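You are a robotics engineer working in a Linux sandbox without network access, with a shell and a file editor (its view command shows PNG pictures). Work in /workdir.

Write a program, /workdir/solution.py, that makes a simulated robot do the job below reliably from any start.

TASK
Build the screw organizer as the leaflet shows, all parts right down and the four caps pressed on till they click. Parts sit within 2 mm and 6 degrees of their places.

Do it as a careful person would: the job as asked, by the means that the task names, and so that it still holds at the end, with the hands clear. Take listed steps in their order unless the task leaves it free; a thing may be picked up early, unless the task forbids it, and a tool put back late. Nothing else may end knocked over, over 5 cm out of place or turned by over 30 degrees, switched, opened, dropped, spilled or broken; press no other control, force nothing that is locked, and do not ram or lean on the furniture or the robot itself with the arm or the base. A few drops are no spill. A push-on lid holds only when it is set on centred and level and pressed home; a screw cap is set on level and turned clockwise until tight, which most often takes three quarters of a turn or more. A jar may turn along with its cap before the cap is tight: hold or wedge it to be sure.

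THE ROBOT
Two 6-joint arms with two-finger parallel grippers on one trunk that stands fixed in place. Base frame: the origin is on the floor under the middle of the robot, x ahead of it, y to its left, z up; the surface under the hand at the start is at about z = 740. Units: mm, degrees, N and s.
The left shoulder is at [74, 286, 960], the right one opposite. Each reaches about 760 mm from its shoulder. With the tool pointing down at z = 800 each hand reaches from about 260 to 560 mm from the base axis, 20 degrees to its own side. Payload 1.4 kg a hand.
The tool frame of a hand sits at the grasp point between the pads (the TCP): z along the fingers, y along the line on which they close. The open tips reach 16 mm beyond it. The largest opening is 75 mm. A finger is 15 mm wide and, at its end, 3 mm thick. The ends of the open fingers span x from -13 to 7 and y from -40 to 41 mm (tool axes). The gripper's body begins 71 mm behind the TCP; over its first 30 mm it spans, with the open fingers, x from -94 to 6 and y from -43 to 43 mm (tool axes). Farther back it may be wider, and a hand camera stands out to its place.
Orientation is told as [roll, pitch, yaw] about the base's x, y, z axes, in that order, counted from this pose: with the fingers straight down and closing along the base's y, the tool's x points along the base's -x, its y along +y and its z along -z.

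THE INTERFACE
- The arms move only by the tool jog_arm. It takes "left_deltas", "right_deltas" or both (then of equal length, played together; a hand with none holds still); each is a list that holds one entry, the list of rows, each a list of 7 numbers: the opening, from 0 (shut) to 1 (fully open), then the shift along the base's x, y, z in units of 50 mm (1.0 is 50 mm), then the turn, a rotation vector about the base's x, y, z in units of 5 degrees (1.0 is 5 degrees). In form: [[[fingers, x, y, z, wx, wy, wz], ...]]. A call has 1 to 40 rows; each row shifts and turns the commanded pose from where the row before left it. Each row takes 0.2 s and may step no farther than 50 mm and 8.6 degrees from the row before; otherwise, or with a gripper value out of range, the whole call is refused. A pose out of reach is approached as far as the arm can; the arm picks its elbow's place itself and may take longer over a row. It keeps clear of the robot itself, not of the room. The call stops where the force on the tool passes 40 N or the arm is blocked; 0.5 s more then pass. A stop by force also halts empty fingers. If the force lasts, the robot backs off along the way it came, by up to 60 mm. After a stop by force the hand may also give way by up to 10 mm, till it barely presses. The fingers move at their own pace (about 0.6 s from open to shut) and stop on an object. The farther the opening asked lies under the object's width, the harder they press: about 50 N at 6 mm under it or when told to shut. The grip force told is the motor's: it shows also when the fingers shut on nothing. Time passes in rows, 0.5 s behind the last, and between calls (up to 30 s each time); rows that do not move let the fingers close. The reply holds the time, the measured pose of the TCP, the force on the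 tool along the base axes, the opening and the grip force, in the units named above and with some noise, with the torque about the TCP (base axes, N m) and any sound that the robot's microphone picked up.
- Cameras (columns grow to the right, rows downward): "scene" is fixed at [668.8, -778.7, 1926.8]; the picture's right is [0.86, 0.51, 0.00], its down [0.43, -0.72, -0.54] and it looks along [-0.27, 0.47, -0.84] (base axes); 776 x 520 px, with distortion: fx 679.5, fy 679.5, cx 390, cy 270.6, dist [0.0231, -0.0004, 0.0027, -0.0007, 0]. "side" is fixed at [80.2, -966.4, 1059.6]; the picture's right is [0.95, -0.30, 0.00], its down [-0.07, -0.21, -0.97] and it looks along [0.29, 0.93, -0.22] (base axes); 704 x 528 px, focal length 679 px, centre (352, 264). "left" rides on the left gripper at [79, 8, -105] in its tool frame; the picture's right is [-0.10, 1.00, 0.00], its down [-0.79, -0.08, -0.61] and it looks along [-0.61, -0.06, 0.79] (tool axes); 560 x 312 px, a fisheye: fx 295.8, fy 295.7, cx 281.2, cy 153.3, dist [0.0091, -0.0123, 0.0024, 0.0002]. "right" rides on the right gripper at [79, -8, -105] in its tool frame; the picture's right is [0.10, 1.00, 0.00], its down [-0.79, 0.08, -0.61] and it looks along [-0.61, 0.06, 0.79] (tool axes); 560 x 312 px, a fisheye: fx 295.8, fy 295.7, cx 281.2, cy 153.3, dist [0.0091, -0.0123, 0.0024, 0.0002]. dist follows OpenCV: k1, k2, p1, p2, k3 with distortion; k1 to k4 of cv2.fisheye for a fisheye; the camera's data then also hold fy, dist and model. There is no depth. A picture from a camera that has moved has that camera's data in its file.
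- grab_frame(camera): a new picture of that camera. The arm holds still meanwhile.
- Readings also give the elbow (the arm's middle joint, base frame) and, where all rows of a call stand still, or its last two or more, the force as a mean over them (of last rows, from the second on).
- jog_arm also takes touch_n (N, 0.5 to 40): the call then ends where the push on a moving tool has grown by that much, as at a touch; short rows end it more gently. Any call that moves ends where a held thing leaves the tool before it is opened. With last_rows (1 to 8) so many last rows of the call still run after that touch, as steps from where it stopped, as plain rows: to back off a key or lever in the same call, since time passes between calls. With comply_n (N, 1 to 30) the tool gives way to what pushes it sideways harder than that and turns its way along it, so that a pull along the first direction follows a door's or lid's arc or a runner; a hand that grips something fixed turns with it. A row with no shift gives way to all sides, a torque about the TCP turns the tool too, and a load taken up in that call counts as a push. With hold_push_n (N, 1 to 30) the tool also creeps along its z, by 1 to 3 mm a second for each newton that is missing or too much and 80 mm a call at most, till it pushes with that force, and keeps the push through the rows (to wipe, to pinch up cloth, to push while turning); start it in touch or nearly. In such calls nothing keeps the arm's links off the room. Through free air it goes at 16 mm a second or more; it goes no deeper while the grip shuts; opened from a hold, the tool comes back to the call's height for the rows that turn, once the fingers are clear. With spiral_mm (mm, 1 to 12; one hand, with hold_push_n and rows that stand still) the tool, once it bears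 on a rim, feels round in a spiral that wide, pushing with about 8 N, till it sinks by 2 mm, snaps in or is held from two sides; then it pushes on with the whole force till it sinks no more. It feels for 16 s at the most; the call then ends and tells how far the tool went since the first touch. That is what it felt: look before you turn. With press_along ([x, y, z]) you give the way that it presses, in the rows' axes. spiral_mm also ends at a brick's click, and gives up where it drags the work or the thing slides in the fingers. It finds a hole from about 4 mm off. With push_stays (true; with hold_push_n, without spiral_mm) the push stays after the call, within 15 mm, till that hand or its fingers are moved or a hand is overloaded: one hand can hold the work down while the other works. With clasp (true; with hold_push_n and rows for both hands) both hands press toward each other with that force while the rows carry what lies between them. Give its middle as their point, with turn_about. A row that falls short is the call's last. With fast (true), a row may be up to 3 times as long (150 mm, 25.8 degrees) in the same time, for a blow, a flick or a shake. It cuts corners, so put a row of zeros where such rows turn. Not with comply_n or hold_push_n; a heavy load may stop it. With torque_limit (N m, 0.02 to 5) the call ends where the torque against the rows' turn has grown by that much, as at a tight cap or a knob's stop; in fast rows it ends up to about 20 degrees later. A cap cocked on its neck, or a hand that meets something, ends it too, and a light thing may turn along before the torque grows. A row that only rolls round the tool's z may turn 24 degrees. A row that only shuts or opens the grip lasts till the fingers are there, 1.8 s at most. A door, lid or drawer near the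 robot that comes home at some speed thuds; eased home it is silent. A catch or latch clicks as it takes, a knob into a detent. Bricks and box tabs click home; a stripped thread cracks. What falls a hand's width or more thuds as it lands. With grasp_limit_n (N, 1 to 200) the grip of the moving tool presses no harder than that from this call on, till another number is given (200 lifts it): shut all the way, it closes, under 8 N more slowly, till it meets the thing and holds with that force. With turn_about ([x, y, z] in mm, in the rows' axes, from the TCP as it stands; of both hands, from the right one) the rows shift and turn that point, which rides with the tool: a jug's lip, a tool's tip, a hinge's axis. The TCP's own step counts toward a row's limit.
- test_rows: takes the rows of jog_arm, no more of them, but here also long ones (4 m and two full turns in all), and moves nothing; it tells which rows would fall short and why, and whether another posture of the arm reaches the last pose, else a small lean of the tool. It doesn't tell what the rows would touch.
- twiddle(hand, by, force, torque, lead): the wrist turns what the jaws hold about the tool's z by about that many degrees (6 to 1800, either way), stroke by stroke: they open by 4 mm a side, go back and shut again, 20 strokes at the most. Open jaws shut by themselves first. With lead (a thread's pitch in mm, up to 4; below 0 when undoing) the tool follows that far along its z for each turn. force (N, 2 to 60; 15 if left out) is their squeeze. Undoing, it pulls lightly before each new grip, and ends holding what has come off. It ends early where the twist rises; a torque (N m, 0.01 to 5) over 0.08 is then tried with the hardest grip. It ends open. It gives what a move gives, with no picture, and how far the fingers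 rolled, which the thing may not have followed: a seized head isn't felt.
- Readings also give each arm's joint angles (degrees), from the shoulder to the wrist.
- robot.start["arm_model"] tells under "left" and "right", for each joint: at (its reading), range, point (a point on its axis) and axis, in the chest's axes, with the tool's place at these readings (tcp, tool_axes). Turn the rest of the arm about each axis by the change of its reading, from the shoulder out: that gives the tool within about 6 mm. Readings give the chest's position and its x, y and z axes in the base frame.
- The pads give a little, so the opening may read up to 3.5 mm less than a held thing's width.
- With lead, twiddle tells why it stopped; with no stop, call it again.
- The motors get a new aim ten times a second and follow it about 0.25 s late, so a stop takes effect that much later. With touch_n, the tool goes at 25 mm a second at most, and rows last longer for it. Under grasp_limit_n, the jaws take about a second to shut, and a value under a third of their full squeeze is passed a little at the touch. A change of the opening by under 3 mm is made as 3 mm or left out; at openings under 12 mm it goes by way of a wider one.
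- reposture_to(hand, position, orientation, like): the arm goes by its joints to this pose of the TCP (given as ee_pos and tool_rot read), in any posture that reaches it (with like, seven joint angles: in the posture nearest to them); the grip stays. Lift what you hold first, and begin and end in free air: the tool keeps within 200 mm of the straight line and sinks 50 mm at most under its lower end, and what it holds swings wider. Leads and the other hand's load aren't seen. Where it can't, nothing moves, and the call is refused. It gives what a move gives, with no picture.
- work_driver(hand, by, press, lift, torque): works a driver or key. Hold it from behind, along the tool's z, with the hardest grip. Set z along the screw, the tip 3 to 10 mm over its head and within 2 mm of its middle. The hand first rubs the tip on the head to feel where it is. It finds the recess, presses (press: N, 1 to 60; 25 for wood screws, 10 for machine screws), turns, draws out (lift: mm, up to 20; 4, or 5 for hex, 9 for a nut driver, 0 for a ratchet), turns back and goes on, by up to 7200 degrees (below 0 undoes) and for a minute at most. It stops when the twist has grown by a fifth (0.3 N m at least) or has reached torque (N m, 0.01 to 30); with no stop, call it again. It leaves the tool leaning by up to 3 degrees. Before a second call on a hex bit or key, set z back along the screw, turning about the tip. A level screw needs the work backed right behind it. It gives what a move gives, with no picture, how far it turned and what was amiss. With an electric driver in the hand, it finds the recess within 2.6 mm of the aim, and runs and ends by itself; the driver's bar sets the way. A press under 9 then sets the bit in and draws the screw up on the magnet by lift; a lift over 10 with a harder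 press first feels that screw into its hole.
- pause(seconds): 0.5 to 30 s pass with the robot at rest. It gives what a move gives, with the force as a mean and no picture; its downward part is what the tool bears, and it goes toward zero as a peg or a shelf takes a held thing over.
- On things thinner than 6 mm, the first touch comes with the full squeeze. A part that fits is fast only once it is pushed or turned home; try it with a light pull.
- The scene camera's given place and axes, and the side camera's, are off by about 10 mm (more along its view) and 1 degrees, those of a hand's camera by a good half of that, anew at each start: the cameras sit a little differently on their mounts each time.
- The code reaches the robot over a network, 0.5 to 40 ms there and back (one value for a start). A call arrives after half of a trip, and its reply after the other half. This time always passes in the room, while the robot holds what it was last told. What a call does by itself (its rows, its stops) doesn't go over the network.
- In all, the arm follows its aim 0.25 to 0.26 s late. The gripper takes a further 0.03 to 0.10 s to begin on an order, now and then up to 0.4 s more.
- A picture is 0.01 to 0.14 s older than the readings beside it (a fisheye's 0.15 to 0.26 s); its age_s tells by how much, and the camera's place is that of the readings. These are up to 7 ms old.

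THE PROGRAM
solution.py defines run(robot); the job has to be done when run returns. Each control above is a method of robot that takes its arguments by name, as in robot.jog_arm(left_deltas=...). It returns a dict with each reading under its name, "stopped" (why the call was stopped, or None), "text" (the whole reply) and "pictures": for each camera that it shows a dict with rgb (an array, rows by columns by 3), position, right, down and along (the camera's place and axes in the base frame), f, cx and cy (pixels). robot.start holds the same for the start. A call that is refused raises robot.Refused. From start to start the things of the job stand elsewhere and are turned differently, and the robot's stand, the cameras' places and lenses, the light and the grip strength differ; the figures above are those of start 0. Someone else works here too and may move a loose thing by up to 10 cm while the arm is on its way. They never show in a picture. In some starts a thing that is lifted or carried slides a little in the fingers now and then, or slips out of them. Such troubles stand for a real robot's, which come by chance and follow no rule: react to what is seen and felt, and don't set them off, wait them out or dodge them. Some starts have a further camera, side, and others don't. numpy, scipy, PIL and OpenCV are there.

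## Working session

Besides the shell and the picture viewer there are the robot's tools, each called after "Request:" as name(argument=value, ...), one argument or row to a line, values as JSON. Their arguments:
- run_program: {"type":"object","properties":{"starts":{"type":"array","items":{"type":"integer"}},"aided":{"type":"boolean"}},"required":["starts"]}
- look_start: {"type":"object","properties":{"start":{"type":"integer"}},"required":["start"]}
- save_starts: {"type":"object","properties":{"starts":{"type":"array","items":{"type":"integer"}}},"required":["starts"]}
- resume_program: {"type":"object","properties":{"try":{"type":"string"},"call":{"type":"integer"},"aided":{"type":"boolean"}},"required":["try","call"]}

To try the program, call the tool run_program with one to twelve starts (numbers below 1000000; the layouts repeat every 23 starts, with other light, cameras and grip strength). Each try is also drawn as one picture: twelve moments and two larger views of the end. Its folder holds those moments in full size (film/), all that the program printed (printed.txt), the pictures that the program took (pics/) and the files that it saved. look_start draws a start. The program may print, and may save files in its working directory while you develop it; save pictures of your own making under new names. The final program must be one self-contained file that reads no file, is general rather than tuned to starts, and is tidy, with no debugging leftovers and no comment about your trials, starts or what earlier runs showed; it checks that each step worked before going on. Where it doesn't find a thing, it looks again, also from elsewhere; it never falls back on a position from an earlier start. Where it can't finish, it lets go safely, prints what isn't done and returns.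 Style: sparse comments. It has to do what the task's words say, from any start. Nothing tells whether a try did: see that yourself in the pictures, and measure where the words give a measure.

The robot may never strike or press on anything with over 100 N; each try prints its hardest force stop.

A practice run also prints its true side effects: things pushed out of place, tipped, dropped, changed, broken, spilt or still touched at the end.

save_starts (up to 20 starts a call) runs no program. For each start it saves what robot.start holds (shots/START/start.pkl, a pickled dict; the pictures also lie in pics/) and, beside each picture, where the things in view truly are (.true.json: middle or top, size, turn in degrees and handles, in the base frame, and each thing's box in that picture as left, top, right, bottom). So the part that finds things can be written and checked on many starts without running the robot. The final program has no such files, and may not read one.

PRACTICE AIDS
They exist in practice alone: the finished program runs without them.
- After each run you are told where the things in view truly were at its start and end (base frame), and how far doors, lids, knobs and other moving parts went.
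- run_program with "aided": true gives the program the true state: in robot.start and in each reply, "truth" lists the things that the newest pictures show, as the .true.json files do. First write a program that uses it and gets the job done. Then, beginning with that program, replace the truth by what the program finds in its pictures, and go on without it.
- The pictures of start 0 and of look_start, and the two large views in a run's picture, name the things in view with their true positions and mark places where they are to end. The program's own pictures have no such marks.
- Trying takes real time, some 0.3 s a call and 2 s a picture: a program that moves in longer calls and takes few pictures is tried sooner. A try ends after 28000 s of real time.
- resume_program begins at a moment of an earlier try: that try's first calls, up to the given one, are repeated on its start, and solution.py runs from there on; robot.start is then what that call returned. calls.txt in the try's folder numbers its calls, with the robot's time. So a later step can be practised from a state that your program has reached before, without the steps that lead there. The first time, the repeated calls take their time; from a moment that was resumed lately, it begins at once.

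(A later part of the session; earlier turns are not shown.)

Request:
run_program(
  starts=[114,112,102],
)

```text
start 114: the program ran to its end; ended at 142 s after 77 calls; force stops 0; side effects: none; picture: runs/023_start114/film.png
truly, at the start (base frame, mm): corner post middle [514.0, 93.0, 784.0], turned 21.0 degrees; corner post middle [391.0, -222.0, 775.0], turned 49.0 degrees; corner post middle [691.0, 183.0, 775.0], turned 69.0 degrees; corner post middle [699.0, 54.0, 752.0], turned 72.0 degrees; long wall middle [632.0, 190.0, 778.0], turned -90.0 degrees; long wall middle [574.0, 190.0, 778.0], turned -90.0 degrees; short wall middle [516.0, 190.0, 778.0], turned -90.0 degrees; short wall middle [458.0, 190.0, 778.0], turned -90.0 degrees; long divider middle [574.0, -430.0, 777.0], turned -90.0 degrees; cross divider middle [458.0, -430.0, 775.0], turned -90.0 degrees; long divider middle [632.0, -430.0, 777.0], turned -90.0 degrees; cross divider middle [516.0, -430.0, 775.0], turned -90.0 degrees; post cap middle [420.0, -271.0, 751.0], turned 125.0 degrees; post cap middle [516.0, -288.0, 762.0], turned -90.0 degrees; post cap middle [574.0, -288.0, 762.0], turned -90.0 degrees; post cap middle [632.0, -288.0, 762.0], turned -90.0 degrees
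truly, at the end (base frame, mm): corner post middle [514.0, 93.0, 784.0], turned 21.0 degrees; corner post middle [391.0, -222.0, 775.0], turned 49.0 degrees; corner post middle [691.0, 183.0, 775.0], turned 69.0 degrees; corner post middle [699.0, 54.0, 752.0], turned 72.0 degrees; long wall middle [632.0, 190.0, 778.0], turned -90.0 degrees; long wall middle [574.0, 190.0, 778.0], turned -90.0 degrees; short wall middle [516.0, 190.0, 778.0], turned -90.0 degrees; short wall middle [458.0, 190.0, 778.0], turned -90.0 degrees; long divider middle [573.0, -430.0, 777.0], turned -90.0 degrees; cross divider middle [457.0, -430.0, 775.0], turned -90.0 degrees; long divider middle [631.0, -430.0, 777.0], turned -90.0 degrees; cross divider middle [515.0, -430.0, 775.0], turned -90.0 degrees; post cap middle [420.0, -271.0, 751.0], turned 125.0 degrees; post cap middle [515.0, -288.0, 762.0], turned -90.0 degrees; post cap middle [573.0, -288.0, 762.0], turned -90.0 degrees; post cap middle [631.0, -288.0, 762.0], turned -90.0 degrees

start 112: the program ran to its end; ended at 130 s after 36 calls; force stops 0; side effects: none; picture: runs/023_start112/film.png
truly, at the start (base frame, mm): corner post middle [370.0, -391.0, 775.0], turned -85.0 degrees; corner post middle [383.0, -265.0, 775.0], turned -46.0 degrees; corner post middle [574.0, -52.0, 785.0], turned -90.0 degrees; corner post middle [687.0, -8.0, 775.0], turned 126.0 degrees; long wall middle [632.0, 90.0, 778.0], turned -90.0 degrees; long wall middle [574.0, 90.0, 778.0], turned -90.0 degrees; short wall middle [516.0, 90.0, 778.0], turned -90.0 degrees; short wall middle [458.0, 90.0, 778.0], turned -90.0 degrees; long divider middle [574.0, -530.0, 777.0], turned -90.0 degrees; cross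 divider middle [458.0, -530.0, 775.0], turned -90.0 degrees; long divider middle [632.0, -530.0, 777.0], turned -90.0 degrees; cross divider middle [516.0, -530.0, 775.0], turned -90.0 degrees; post cap middle [392.0, -340.0, 751.0], turned -68.0 degrees; post cap middle [487.0, -419.0, 760.0], turned -94.0 degrees; post cap middle [574.0, -388.0, 762.0], turned -90.0 degrees; post cap middle [682.0, -302.0, 751.0], turned 27.0 degrees
truly, at the end (base frame, mm): corner post middle [376.0, -437.0, 752.0], turned -85.0 degrees; corner post middle [383.0, -265.0, 775.0], turned -46.0 degrees; corner post middle [574.0, -52.0, 785.0], turned -90.0 degrees; corner post middle [687.0, -8.0, 775.0], turned 126.0 degrees; long wall middle [632.0, 90.0, 778.0], turned -90.0 degrees; long wall middle [574.0, 90.0, 778.0], turned -90.0 degrees; short wall middle [516.0, 90.0, 778.0], turned -90.0 degrees; short wall middle [458.0, 90.0, 778.0], turned -90.0 degrees; long divider middle [574.0, -530.0, 777.0], turned -90.0 degrees; cross divider middle [458.0, -530.0, 775.0], turned -90.0 degrees; long divider middle [632.0, -530.0, 777.0], turned -90.0 degrees; cross divider middle [516.0, -530.0, 775.0], turned -90.0 degrees; post cap middle [392.0, -340.0, 751.0], turned -68.0 degrees; post cap middle [487.0, -419.0, 760.0], turned -94.0 degrees; post cap middle [574.0, -388.0, 762.0], turned -90.0 degrees; post cap middle [682.0, -302.0, 751.0], turned 27.0 degrees

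start 102: the program ran to its end; ended at 149 s after 81 calls; force stops 0; side effects: none; picture: runs/023_start102/film.png
truly, at the start (base frame, mm): corner post middle [401.0, -246.0, 775.0], turned -129.0 degrees; corner post middle [398.0, 144.0, 775.0], turned 155.0 degrees; corner post middle [669.0, 42.0, 775.0], turned -163.0 degrees; corner post middle [716.0, 18.0, 775.0], turned -154.0 degrees; long wall middle [632.0, 90.0, 778.0], turned -90.0 degrees; long wall middle [574.0, 90.0, 778.0], turned -90.0 degrees; short wall middle [516.0, 90.0, 778.0], turned -90.0 degrees; short wall middle [458.0, 90.0, 778.0], turned -90.0 degrees; long divider middle [574.0, -530.0, 777.0], turned -90.0 degrees; cross divider middle [458.0, -530.0, 775.0], turned -90.0 degrees; long divider middle [632.0, -530.0, 777.0], turned -90.0 degrees; cross divider middle [516.0, -530.0, 775.0], turned -90.0 degrees; post cap middle [409.0, -436.0, 751.0], turned 87.0 degrees; post cap middle [516.0, -388.0, 762.0], turned -90.0 degrees; post cap middle [574.0, -388.0, 762.0], turned -90.0 degrees; post cap middle [678.0, -367.0, 751.0], turned 172.0 degrees
truly, at the end (base frame, mm): corner post middle [401.0, -246.0, 775.0], turned -129.0 degrees; corner post middle [398.0, 144.0, 775.0], turned 155.0 degrees; corner post middle [669.0, 42.0, 775.0], turned -163.0 degrees; corner post middle [716.0, 18.0, 775.0], turned -154.0 degrees; long wall middle [632.0, 90.0, 778.0], turned -90.0 degrees; long wall middle [574.0, 90.0, 778.0], turned -90.0 degrees; short wall middle [516.0, 90.0, 778.0], turned -90.0 degrees; short wall middle [458.0, 90.0, 778.0], turned -90.0 degrees; long divider middle [573.0, -530.0, 777.0], turned -90.0 degrees;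 cross divider middle [457.0, -530.0, 775.0], turned -90.0 degrees; long divider middle [631.0, -530.0, 777.0], turned -90.0 degrees; cross divider middle [515.0, -530.0, 775.0], turned -90.0 degrees; post cap middle [409.0, -436.0, 751.0], turned 87.0 degrees; post cap middle [515.0, -388.0, 762.0], turned -90.0 degrees; post cap middle [573.0, -388.0, 762.0], turned -90.0 degrees; post cap middle [678.0, -367.0, 751.0], turned 172.0 degrees
```

```bash
cd /workdir; for s in 114 112 102; do echo "## $s"; sed -n '/kit at/,$p' runs/023_start$s/dev.txt | cut -c1-190 | grep -v -E "^ *(cam|trim)" | head -50; done
```

```text
## 114
kit at [ 537.27 -121.15  738.81]
  haul grip 4.580212685746108 right [ -30.   -168.     26.38] [ 0.77  0.   -0.64] [  1.96  35.34 129.66 -36.29   1.09   2.71]
STRIDE -30.0 call 24
    travel right [ 0.23  0.07 -0.36  0.33  0.04  0.29] [-0.04  0.06  0.01 -0.   -0.03 -0.01] [-0.01 -0.03  0.03 -0.14  0.08 -0.  ]
    line right [0.33 0.06 0.77]
    line right [0.41 0.47 1.31]
  haul [ 0.41  0.91  1.31  0.11 -0.16  0.32] 29.9
  drag 6 [-1.5  -0.71 -2.07] [-47.6    0.66 -40.36] [3.52 0.4  4.93] 29.9
  drag 7.5 [-2.32 -0.71 -2.84] [-59.93  -0.39 -48.47] [5.37 0.32 5.59] 29.9
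  drag 9.0 [-3.45 -0.73 -3.61] [-69.74  -1.19 -53.98] [7.2  0.32 4.93] 29.9
TEXT right ['stops so far: 1', 'stopped in row 5 (right hand): the arm was blocked (hand on something outside); the commanded pose is now the measured one']
TEXT right ['stops so far: 1']
TROUBLE the right arm was stopped: stopped in row 5 (right hand): the arm was blocked (hand on something outside); the commanded pose is now the measured one
TEXT right ['stops so far: 1']
    line right [ 0.52 -0.19 -1.4 ]
kit [-0.05 -0.02 -0.   -0.   -0.   -0.01] q 0.79 n 1052
slid [0. 0. 0. 0. 0. 0.] call 37
  haul grip 4.743523445761745 right [ -30.   -168.     26.38] [ 0.77  0.   -0.64] [  1.69  35.43 129.16 -36.05   1.04   2.81]
STRIDE -30.0 call 37
TEXT right ['stops so far: 1']
    travel right [-0.16  0.35  0.26 -0.61 -0.24 -0.06] [-0.04  0.06  0.01  0.06 -0.03 -0.01] [-0.01 -0.03  0.03 -0.09  0.08 -0.  ]
TEXT right ['stops so far: 1']
    line right [-0.53 -0.2   0.5 ]
TEXT right ['stops so far: 1']
    line right [-1.05  0.12 -0.4 ]
TEXT right ['stops so far: 1']
  haul [-1.04  0.12 -0.4   0.11  0.09 -0.07] 29.8
TEXT right ['stops so far: 1']
  drag 6 [-1.49 -0.03 -1.81] [-48.47  -0.74 -40.61] [ 3.74 -0.86  3.58] 29.8
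TEXT right ['stops so far: 1']
  drag 7.5 [-2.52 -0.05 -2.61] [-60.16  -0.84 -47.91] [ 6.55 -0.01  4.4 ] 29.8
TEXT right ['stops so far: 1']
  drag 9.0 [-4.35 -0.09 -4.06] [-70.21   0.04 -52.92] [7.96 0.12 4.24] 29.8
TEXT right ['stops so far: 2', 'stopped in row 5 (right hand): the arm was blocked (hand on something outside); the commanded pose is now the measured one']
TEXT right ['stops so far: 2']
TROUBLE the right arm was stopped: stopped in row 5 (right hand): the arm was blocked (hand on something outside); the commanded pose is now the measured one
TEXT right ['stops so far: 2']
    line right [-0.59 -0.16 -2.19]
kit [-0.13  0.   -0.   -0.   -0.   -0.01] q 0.79 n 1052
slid [0. 0. 0. 0. 0. 0.] call 50
  haul grip 4.654883046389426 right [ -30.   -168.     26.38] [ 0.77  0.   -0.64] [  1.68  35.45 129.19 -36.01   1.04   2.9 ]
STRIDE -30.0 call 50
TEXT right ['stops so far: 2']
    travel right [-0.04  0.31  0.27 -0.37 -0.03  0.07] [-0.04  0.06  0.01  0.06 -0.03 -0.01] [-0.01 -0.03  0.03 -0.09  0.08 -0.  ]
TEXT right ['stops so far: 2']
TEXT right ['stops so far: 2']
    line right [-0.04 -0.36 -0.41]
TEXT right ['stops so far: 2']
  haul [-0.04 -0.36 -0.41 -0.02  0.17  0.01] 29.8
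TEXT right ['stops so far: 2']
## 112
## 102
kit at [ 545.8  -219.1   738.86]
  haul grip 5.143857601954126 right [ -90.   -168.     26.38] [ 0.77  0.   -0.64] [-15.29  30.73 139.12 -38.71  -9.59 -11.  ]
STRIDE -30.0 call 24
    travel right [-0.   -0.16 -0.19 -0.04  0.22 -0.11] [-0.02  0.01  0.01 -0.03 -0.06 -0.  ] [-0.01 -0.06 -0.04  0.01  0.1  -0.  ]
    line right [ 2.35 -1.42  1.46]
    line right [ 2.04 -1.    1.82]
  haul [-0.06  0.05  0.02  0.01  0.21  0.04] 29.8
  drag 6 [-1.56 -0.02 -1.54] [-46.71   6.04 -34.74] [ 6.78 -0.39  3.93] 29.8
  drag 7.5 [-2.54  0.2  -2.26] [-58.4    5.82 -41.31] [7.78 0.55 3.56] 29.8
  drag 9.0 [-5.17  0.9  -4.01] [-67.21   6.74 -44.82] [8.32 1.32 4.2 ] 29.8
  drag 10.5 [-6.19  1.23 -4.69] [-80.23   9.25 -50.44] [9.19 1.14 5.64] 29.8
TEXT right ['stops so far: 1', 'stopped in row 5 (right hand): the arm was blocked; the commanded pose is now the measured one']
TEXT right ['stops so far: 1']
TROUBLE the right arm was stopped: stopped in row 5 (right hand): the arm was blocked; the commanded pose is now the measured one
TEXT right ['stops so far: 1']
    line right [-1.47  1.72 -2.09]
kit [-0.16  0.01 -0.   -0.   -0.   -0.01] q 0.81 n 1127
slid [0. 0. 0. 0. 0. 0.] call 39
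  haul grip 4.829495257558011 right [ -90.   -168.     26.38] [ 0.77  0.   -0.64] [-15.41  30.53 139.35 -38.7   -9.57 -11.06]
STRIDE -30.0 call 39
TEXT right ['stops so far: 1']
    travel right [ 0.22  0.22  0.24 -0.06  0.15 -0.04] [-0.02  0.01  0.01 -0.03 -0.06 -0.  ] [-0.01 -0.06 -0.04  0.01  0.1  -0.  ]
TEXT right ['stops so far: 1']
    line right [ 2.19 -1.14  1.91]
TEXT right ['stops so far: 1']
    line right [ 1.15 -0.82  1.24]
TEXT right ['stops so far: 1']
  haul [ 1.17 -0.59  1.25  0.12 -0.18 -0.15] 29.8
TEXT right ['stops so far: 1']
  drag 6 [-1.22  0.2  -1.49] [-46.72   5.15 -34.88] [ 5.95 -0.42  3.81] 29.8
TEXT right ['stops so far: 1']
  drag 7.5 [-1.99  0.05 -2.03] [-57.99   5.95 -41.36] [6.51 0.85 4.09] 29.8
TEXT right ['stops so far: 1']
  drag 9.0 [-3.91  0.58 -3.35] [-67.48   6.95 -45.76] [7.31 1.33 4.55] 29.8
TEXT right ['stops so far: 2', 'stopped in row 5 (right hand): the arm was blocked; the commanded pose is now the measured one']
TEXT right ['stops so far: 2']
TROUBLE the right arm was stopped: stopped in row 5 (right hand): the arm was blocked; the commanded pose is now the measured one
TEXT right ['stops so far: 2']
    line right [-1.08  0.19 -1.95]
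kit [-0.25  0.03 -0.    0.   -0.   -0.01] q 0.81 n 1128
slid [0. 0. 0. 0. 0. 0.] call 52
  haul grip 4.838927003824585 right [ -70.   -168.     26.38] [ 0.77  0.   -0.64] [-14.41  32.6  134.63 -36.14  -8.9  -10.46]
STRIDE -30.0 call 52
TEXT right ['stops so far: 2']
    travel right [-0.11 -0.2   0.43  0.02 -0.3   0.12] [-0.01  0.03 -0.03 -0.04 -0.03 -0.01] [-0.   -0.04 -0.    0.01  0.12 -0.01]
TEXT right ['stops so far: 2']
    line right [ 0.98 -0.99  1.15]
TEXT right ['stops so far: 2']
    line right [ 1.18 -1.12  0.88]
TEXT right ['stops so far: 2']
```

```bash
cd /workdir && ls && wc -l src/* && cat runs/023_start112/dev.txt | tail -60
```

```text
build.py
crops.py
dev
dev.txt
dev0.py
ds.py
ds014.pkl
ds015.pkl
ds017.pkl
e1.py
e10.py
e11.py
e12.py
e13.py
e14.py
e15.py
e16.py
e17.py
e2.py
e3.py
e4.py
e5.py
e6.py
e7.py
e8.py
e9.py
edit.py
env.py
exp1.py
exp1fits.pkl
fits.pkl
jj.py
kitpar.py
lint.py
mem.txt
mounts.pkl
old
par.pkl
pics
pics.py
rec.py
rp.py
runs
seg.py
shots
solution.py
src
st.py
start0
strip.py
summ.py
t1.py
t10.py
t11.py
t12.py
t13.py
t14.py
t15.py
t16.py
t17.py
t18.py
t2.py
t20.py
t21.py
t22.py
t23.py
t24.py
t25.py
t26.py
t27.py
t28.py
t29.py
t3.py
t30.py
t31.py
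t32.py
t33.py
t34.py
t35.py
t36.py
t37.py
t38.py
t39.py
t4.py
t40.py
t41.py
t41_0.txt
t41_1.txt
t41_2.txt
t41_3.txt
t41_a.txt
t41_b.txt
t41a.txt
t41b.txt
t42.py
t43.py
t44.py
t45.py
t46.py
t47.py
t48.py
t49.py
t5.py
t50.py
t51.py
t52.py
t53.py
t54.py
t55.py
t56.py
t57.py
t58.py
t59.py
t6.py
t60.py
t61.py
t62.py
t63.py
t64.py
t65.py
t66.py
t7.py
t70.py
t71.py
t72.py
t73.npy
t73.py
t74.py
t75.npy
t75.py
t76.py
t8.py
t80.py
t81.py
t82.py
t83.py
t84.py
t85.py
t85.txt
t86.py
t87.py
t88.py
t89.py
t9.py
t90.py
t91.py
t92.py
t93.py
t94.py
t95.py
t_rect.py
tools.py
v
   266 src/a_geom.py
   179 src/b_models.py
   333 src/c_vision.py
   405 src/d_arm.py
   185 src/e_scene.py
   165 src/f_find.py
   206 src/g_room.py
   305 src/h_plan.py
   113 src/j_look.py
   180 src/k_handle.py
   249 src/m_insert.py
   233 src/p_main.py
  2819 total
cap [-178. -168.   30.] v 44 q 0.36 n 198 s -35 lead 8
corner post [-174.  -72.   50.] v 101 q 0.00 n 41 s -41 lead 5
cap [-174.  -72.   50.] v 53 q 0.00 n 0 s -0 lead 5
corner post [-158.   -8.   30.] v 101 q 0.00 n 34 s -34 lead 14
cap [-158.   -8.   30.] v 53 q 0.00 n 9 s -9 lead 0
corner post [-158. -140.    5.] v 100 q 0.41 n 281 s -2 lead 9
cap [-158. -140.    5.] v 54 q 0.58 n 214 s 29 lead 6
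corner post [-150. -108.    5.] v 95 q 0.40 n 276 s 4 lead 12
cap [-150. -108.    5.] v 53 q 0.53 n 217 s 29 lead 3
corner post [-174. -152.    5.] v 105 q 0.43 n 280 s 5 lead 18
cap [-174. -152.    5.] v 56 q 0.58 n 215 s 31 lead 9
corner post [142. 212.  17.] v 62 q 0.81 n 165 s 291 lead 51
cap [142. 212.  17.] v 33 q 0.55 n 160 s 7 lead 3
corner post [-174. -184.   50.] v 93 q 0.41 n 281 s 9 lead 2
cap [-174. -184.   50.] v 42 q 0.38 n 205 s -40 lead 19
corner post [-158. -156.    5.] v 103 q 0.43 n 293 s -4 lead 4
cap [-158. -156.    5.] v 53 q 0.59 n 213 s 31 lead 13
corner post [-174. -136.    5.] v 106 q 0.37 n 283 s -15 lead 0
cap [-174. -136.    5.] v 55 q 0.58 n 213 s 29 lead 9
    travel right [-0.04 -0.3   0.17 -0.23  0.08 -0.  ] [ 0.01  0.02 -0.1  -0.09  0.   -0.05] [ 0.04  0.04  0.02 -0.04 -0.    0.01]
    cam right [-2.93  0.34 -0.51  0.17  0.15  0.18] q 0.65 n 254
inspect corner post [-166.2  -153.78   21.39] q 0.34 n 415 lead 16
    travel right [ 0.02  0.19  0.   -0.24  0.23  0.04] [ 0.01 -0.   -0.1  -0.06 -0.02 -0.06] [ 0.04  0.03  0.02 -0.06 -0.02  0.01]
    cam right [-1.55 -1.86 -0.22 -0.25  0.06 -0.19] q 0.80 n 434
inspect corner post [-175.15 -171.48   34.9 ] q 0.37 n 596 lead 6
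    travel left [-0.15  0.1   0.19  0.01  0.11 -0.12] [ 0.02 -0.02 -0.06  0.01 -0.02 -0.03] [ 0.03 -0.02  0.13  0.01  0.08  0.01]
    cam left [-0.23  0.48  0.31  0.12  0.07 -0.11] q 0.66 n 91
inspect corner post [-162.98 -175.     38.57] q 0.36 n 731 lead 37
    travel right [ 0.03  0.12 -0.02  0.15  0.    0.13] [ 0.01 -0.02 -0.1  -0.08 -0.02 -0.07] [ 0.04  0.02  0.02 -0.05 -0.02  0.  ]
    cam right [-0.19  0.62 -0.56 -0.02  0.18 -0.07] q 0.77 n 421
inspect corner post [-158.06 -175.93   35.63] q 0.44 n 758 lead 7
    travel right [ 0.01  0.   -0.12 -0.08  0.19  0.18] [ 0.01 -0.02 -0.08 -0.07 -0.04 -0.09] [ 0.04  0.02  0.03 -0.06 -0.04 -0.01]
    cam right [-4.18  0.2  -2.07  0.09 -0.02  0.05] q 0.81 n 414
inspect cap [ -58.12 -200.68   22.33] q 0.76 n 305 lead 41
    travel right [-0.1   0.08 -0.17 -0.15 -0.22 -0.19] [ 0.02 -0.02 -0.07 -0.05 -0.02 -0.07] [ 0.04  0.01  0.01 -0.05 -0.05  0.  ]
    cam right [ 0.84 -0.13  1.57  0.2  -0.39 -0.05] q 0.83 n 456
inspect cap [-153.06 -120.02   13.56] q 0.62 n 296 lead 55
Traceback (most recent call last):
  File "solution.py", line 2856, in run
    sc.find_kit(); b.looker.find_missing()
                   ~~~~~~~~~~~~~~~~~~~~~^^
  File "solution.py", line 2111, in find_missing
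    self.inspect(part)
    ~~~~~~~~~~~~^^^^^^
  File "solution.py", line 2143, in inspect
    fresh += self.close_up(part, fresh + part.views[:1])
             ~~~~~~~~~~~~~^^^^^^^^^^^^^^^^^^^^^^^^^^^^^^
  File "solution.py", line 2136, in close_up
    self.mover.go(arm, posture)
    ~~~~~~~~~~~~~^^^^^^^^^^^^^^
  File "solution.py", line 1640, in go
    self.make_way(arm, goal[None])
    ~~~~~~~~~~~~~^^^^^^^^^^^^^^^^^
  File "solution.py", line 1661, in make_way
    self.park(arm.other)
    ~~~~~~~~~^^^^^^^^^^^
  File "solution.py", line 1656, in park
    raise Trouble(f'no free way back for the {arm.hand} arm')
<run_path>.Trouble: no free way back for the left arm
```

```bash
cd /workdir; cat dev/haul.py; cat dev/log.py | head -80
```

```text
def run(robot):
    robot=Logged(robot); b=Builder(robot); sc=b.scene
    try:
        sc.find_kit(); b.looker.find_missing()
        note('kit at',sc.kit[:3,3])
        for goal in (-HAUL,0):
            for _ in range(4):
                s=b.stride(goal)
                if not s: break
                note('STRIDE',s[2],'call',robot.n)
                try: b.handler.haul(*s)
                except Trouble as e: note('TROUBLE',e); b.get_clear()
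                sc.follow_kit(); note('slid',gap(sc.slid,np.eye(4))/np.repeat([1,DEG],3),'call',robot.n)
        for a in sc.arms: b.mover.park(a)
    except Exception:
        import traceback; note(traceback.format_exc())
import pickle, time as _time
class TimeUp(BaseException): pass
def _slim(r):
    if isinstance(r,Exception): return RuntimeError(str(r))
    r=dict(r)
    if r.get('pictures'): r['pictures']={k:{**p,'rgb':cv2.imencode('.png',np.ascontiguousarray(p['rgb']))[1]} for k,p in r['pictures'].items()}
    return r
class Logged:
    deadline=1e99
    def __init__(self, robot):
        self._r=robot; self.start=robot.start; self.Refused=robot.Refused; self.n=0
        self._f=open('calls.pkl','wb'); pickle.dump(robot.start,self._f)
    def keep(self,name,kw,r):
        pickle.dump((name,kw,_slim(r)),self._f); self._f.flush()
    def __getattr__(self, name):
        f=getattr(self._r,name)
        def call(**kw):
            if _time.time()>self.deadline: raise TimeUp
            try: r=f(**kw)
            except self.Refused as e:
                self.keep(name,kw,e); raise
            self.keep(name,kw,r); self.n+=1
            if 'time_s' in r: self.t=r['time_s']
            return r
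        return call
    def dump(self): pass
_LOG=open('dev.txt','a',buffering=1)
def note(*a):
    with np.printoptions(precision=2,suppress=True,linewidth=200): print(*a,file=_LOG)
```

```bash
cd /workdir && head -70 runs/023_start112/dev.txt | cut -c1-200; cat runs/023_start112/calls.txt | cut -c1-150; ls runs/023_start112 runs/023_start112/pics
```

```text
    travel left [ 0.12 -0.12  0.37  0.03 -0.07  0.11] [-0.01  0.01 -0.04 -0.    0.01 -0.01] [0.01 0.01 0.03 0.   0.01 0.01]
    cam left [24.33 15.91 -0.86 -0.2  -2.83 -0.73] q 0.75 n 985
sweep left [-25.15  41.39  65.52  64.29  19.88 -34.83] err [ 0.12 -0.12  0.37  0.03 -0.07  0.11] q 0.75 n 985 True
    travel left [-0.18 -0.02  0.23 -0.14  0.19  0.02] [ 0.01  0.01 -0.06  0.01 -0.01 -0.01] [0.02 0.01 0.05 0.01 0.02 0.01]
    cam left [ 1.63  0.46 -0.3   0.09 -0.41  0.38] q 0.78 n 922
sweep left [-19.13  48.12  49.29  68.55   4.9    8.11] err [-0.18 -0.02  0.23 -0.14  0.19  0.02] q 0.78 n 922 True
    travel left [ 0.07  0.    0.32 -0.22  0.28  0.03] [-0.    0.01 -0.09  0.03 -0.04 -0.02] [0.03 0.01 0.07 0.03 0.04 0.  ]
    cam left [ 0.65 -2.75  0.75 -0.1   0.01 -0.2 ] q 0.75 n 718
sweep left [-43.63  55.96  46.29  80.6  -25.02  62.4 ] err [ 0.07  0.    0.32 -0.22  0.28  0.03] q 0.75 n 718 True
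    travel left [-0.    0.25 -0.17 -0.01  0.05  0.07] [-0.   -0.01 -0.07  0.03 -0.04 -0.02] [ 0.03 -0.01  0.09  0.03  0.05 -0.  ]
    cam left [-2.32  0.19 -1.27 -0.44 -0.04 -0.66] q 0.77 n 1084
sweep left [-56.79  68.09  49.86  27.53 -55.11 107.21] err [-0.    0.25 -0.17 -0.01  0.05  0.07] q 0.77 n 1084 True
    travel left [-0.1  -0.03 -0.38  0.2  -0.33  0.21] [ 0.01 -0.01 -0.04  0.01 -0.01 -0.05] [ 0.04 -0.01  0.12  0.01  0.07  0.02]
    travel right [-0.12 -0.18  0.24  0.03 -0.2   0.03] [ 0.01  0.02 -0.02 -0.    0.02 -0.  ] [ 0.01  0.01  0.02  0.   -0.02  0.  ]
    cam right [20.33  5.66 13.21 -0.96 -3.49 -0.19] q 0.75 n 625
sweep right [-28.84  26.19  95.05  55.15  -8.69 -66.32] err [-0.12 -0.18  0.24  0.03 -0.2   0.03] q 0.75 n 625 True
    travel right [-0.08  0.08 -0.15  0.23 -0.02  0.18] [ 0.02  0.01 -0.01 -0.03  0.02 -0.02] [ 0.02  0.02  0.03  0.02 -0.02 -0.01]
    cam right [ 0.38 -1.54 -2.11  0.13  0.04 -0.21] q 0.70 n 583
sweep right [-13.59  19.42 105.16  52.78 -22.49 -52.93] err [-0.08  0.08 -0.15  0.23 -0.02  0.18] q 0.70 n 583 True
    travel right [-0.07 -0.09  0.35  0.62  0.09  0.13] [ 0.03  0.02 -0.04 -0.09  0.01 -0.03] [ 0.02  0.03  0.06 -0.03 -0.02 -0.  ]
    cam right [ 3.07  4.66  2.23 -0.16 -0.21 -0.17] q 0.75 n 709
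sweep right [ -6.61  37.97  86.88  54.22  28.49 -95.75] err [-0.07 -0.09  0.35  0.62  0.09  0.13] q 0.75 n 709 True
    travel right [ 0.08  0.21 -0.24  0.13 -0.15  0.16] [ 0.02 -0.   -0.02 -0.1   0.03 -0.05] [ 0.03  0.01  0.08 -0.02 -0.01  0.01]
    cam right [-0.23 -0.2   0.43 -0.13 -0.17 -0.08] q 0.78 n 811
sweep right [  -8.69   42.83   91.36   38.6    38.55 -110.  ] err [ 0.08  0.21 -0.24  0.13 -0.15  0.16] q 0.78 n 811 True
    travel right [0.1  0.12 0.85 0.1  0.21 0.03] [ 0.01 -0.01 -0.08 -0.11  0.01 -0.05] [ 0.04  0.02  0.03 -0.03  0.    0.01]
corner post [  26. -168.   30.] v 8 q 0.00 n 254 s -254 lead 3
cap [  26. -168.   30.] v 69 q 0.84 n 304 s 164 lead 67
corner post [ 26. 172.  50.] v 126 q 0.79 n 333 s 275 lead 71
cap [ 26. 172.  50.] v 64 q 0.39 n 253 s -25 lead 60
corner post [-154. -124.   17.] v 106 q 0.44 n 300 s 5 lead 11
cap [-154. -124.   17.] v 56 q 0.50 n 264 s 23 lead 5
corner post [-162.  -40.   17.] v 102 q 0.80 n 280 s 231 lead 52
cap [-162.  -40.   17.] v 54 q 0.34 n 222 s -51 lead 9
corner post [ -54. -204.   17.] v 14 q 0.00 n 210 s -210 lead 12
cap [ -54. -204.   17.] v 53 q 0.71 n 270 s 91 lead 13
cap [134. -84.  17.] v 45 q 0.81 n 385 s 164 lead 91
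corner post [-178. -168.   30.] v 98 q 0.39 n 278 s -8 lead 10
cap [-178. -168.   30.] v 44 q 0.36 n 198 s -35 lead 8
corner post [-174.  -72.   50.] v 101 q 0.00 n 41 s -41 lead 5
cap [-174.  -72.   50.] v 53 q 0.00 n 0 s -0 lead 5
corner post [-158.   -8.   30.] v 101 q 0.00 n 34 s -34 lead 14
cap [-158.   -8.   30.] v 53 q 0.00 n 9 s -9 lead 0
corner post [-158. -140.    5.] v 100 q 0.41 n 281 s -2 lead 9
cap [-158. -140.    5.] v 54 q 0.58 n 214 s 29 lead 6
corner post [-150. -108.    5.] v 95 q 0.40 n 276 s 4 lead 12
cap [-150. -108.    5.] v 53 q 0.53 n 217 s 29 lead 3
corner post [-174. -152.    5.] v 105 q 0.43 n 280 s 5 lead 18
cap [-174. -152.    5.] v 56 q 0.58 n 215 s 31 lead 9
corner post [142. 212.  17.] v 62 q 0.81 n 165 s 291 lead 51
cap [142. 212.  17.] v 33 q 0.55 n 160 s 7 lead 3
corner post [-174. -184.   50.] v 93 q 0.41 n 281 s 9 lead 2
cap [-174. -184.   50.] v 42 q 0.38 n 205 s -40 lead 19
corner post [-158. -156.    5.] v 103 q 0.43 n 293 s -4 lead 4
cap [-158. -156.    5.] v 53 q 0.59 n 213 s 31 lead 13
corner post [-174. -136.    5.] v 106 q 0.37 n 283 s -15 lead 0
cap [-174. -136.    5.] v 55 q 0.58 n 213 s 29 lead 9
    travel right [-0.04 -0.3   0.17 -0.23  0.08 -0.  ] [ 0.01  0.02 -0.1  -0.09  0.   -0.05] [ 0.04  0.04  0.02 -0.04 -0.    0.01]
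    cam right [-2.93  0.34 -0.51  0.17  0.15  0.18] q 0.65 n 254
inspect corner post [-166.2  -153.78   21.39] q 0.34 n 415 lead 16
    travel right [ 0.02  0.19  0.   -0.24  0.23  0.04] [ 0.01 -0.   -0.1  -0.06 -0.02 -0.06] [ 0.04  0.03  0.02 -0.06 -0.02  0.01]
    cam right [-1.55 -1.86 -0.22 -0.25  0.06 -0.19] q 0.80 n 434
inspect corner post [-175.15 -171.48   34.9 ] q 0.37 n 596 lead 6
    travel left [-0.15  0.1   0.19  0.01  0.11 -0.12] [ 0.02 -0.02 -0.06  0.01 -0.02 -0.03] [ 0.03 -0.02  0.13  0.01  0.08  0.01]
    cam left [-0.23  0.48  0.31  0.12  0.07 -0.11] q 0.66 n 91
inspect corner post [-162.98 -175.     38.57] q 0.36 n 731 lead 37
    travel right [ 0.03  0.12 -0.02  0.15  0.    0.13] [ 0.01 -0.02 -0.1  -0.08 -0.02 -0.07] [ 0.04  0.02  0.02 -0.05 -0.02  0.  ]
    cam right [-0.19  0.62 -0.56 -0.02  0.18 -0.07] q 0.77 n 421
inspect corner post [-158.06 -175.93   35.63] q 0.44 n 758 lead 7
    travel right [ 0.01  0.   -0.12 -0.08  0.19  0.18] [ 0.01 -0.02 -0.08 -0.07 -0.04 -0.09] [ 0.04  0.02  0.03 -0.06 -0.04 -0.01]
1 0.1 s grab_frame
2 0.8 s grab_frame
3 2.5 s reposture_to
4 5.8 s jog_arm
5 5.8 s grab_frame
6 9.4 s jog_arm
7 9.4 s grab_frame
8 14.0 s jog_arm
9 14.0 s grab_frame
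10 17.6 s jog_arm
11 17.6 s grab_frame
12 23.9 s jog_arm
13 24.8 s reposture_to
14 27.6 s jog_arm
15 27.6 s grab_frame
16 30.8 s jog_arm
17 30.8 s grab_frame
18 34.9 s jog_arm
19 34.9 s grab_frame
20 37.2 s jog_arm
21 37.2 s grab_frame
22 42.8 s jog_arm
23 42.8 s grab_frame
24 42.8 s grab_frame
25 77.8 s jog_arm
26 77.8 s grab_frame
27 86.0 s jog_arm
28 86.0 s grab_frame
29 99.2 s jog_arm
30 99.2 s grab_frame
31 109.0 s jog_arm
32 109.0 s grab_frame
33 123.5 s jog_arm
34 123.5 s grab_frame
35 129.9 s jog_arm
36 129.9 s grab_frame
runs/023_start112:
calls.pkl
calls.txt
dev.txt
film
film.png
pics
printed.txt
solution.py

runs/023_start112/pics:
000_left.json
000_left.png
000_right.json
000_right.png
000_scene.json
000_scene.png
000_side.json
000_side.png
001_scene.json
001_scene.png
002_side.json
002_side.png
006_left.json
006_left.png
008_left.json
008_left.png
011_left.json
011_left.png
013_left.json
013_left.png
018_right.json
018_right.png
021_right.json
021_right.png
023_right.json
023_right.png
026_right.json
026_right.png
029_scene.json
029_scene.png
030_side.json
030_side.png
033_right.json
033_right.png
036_right.json
036_right.png
039_left.json
039_left.png
042_right.json
042_right.png
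045_right.json
045_right.png
047_right.json
047_right.png
```

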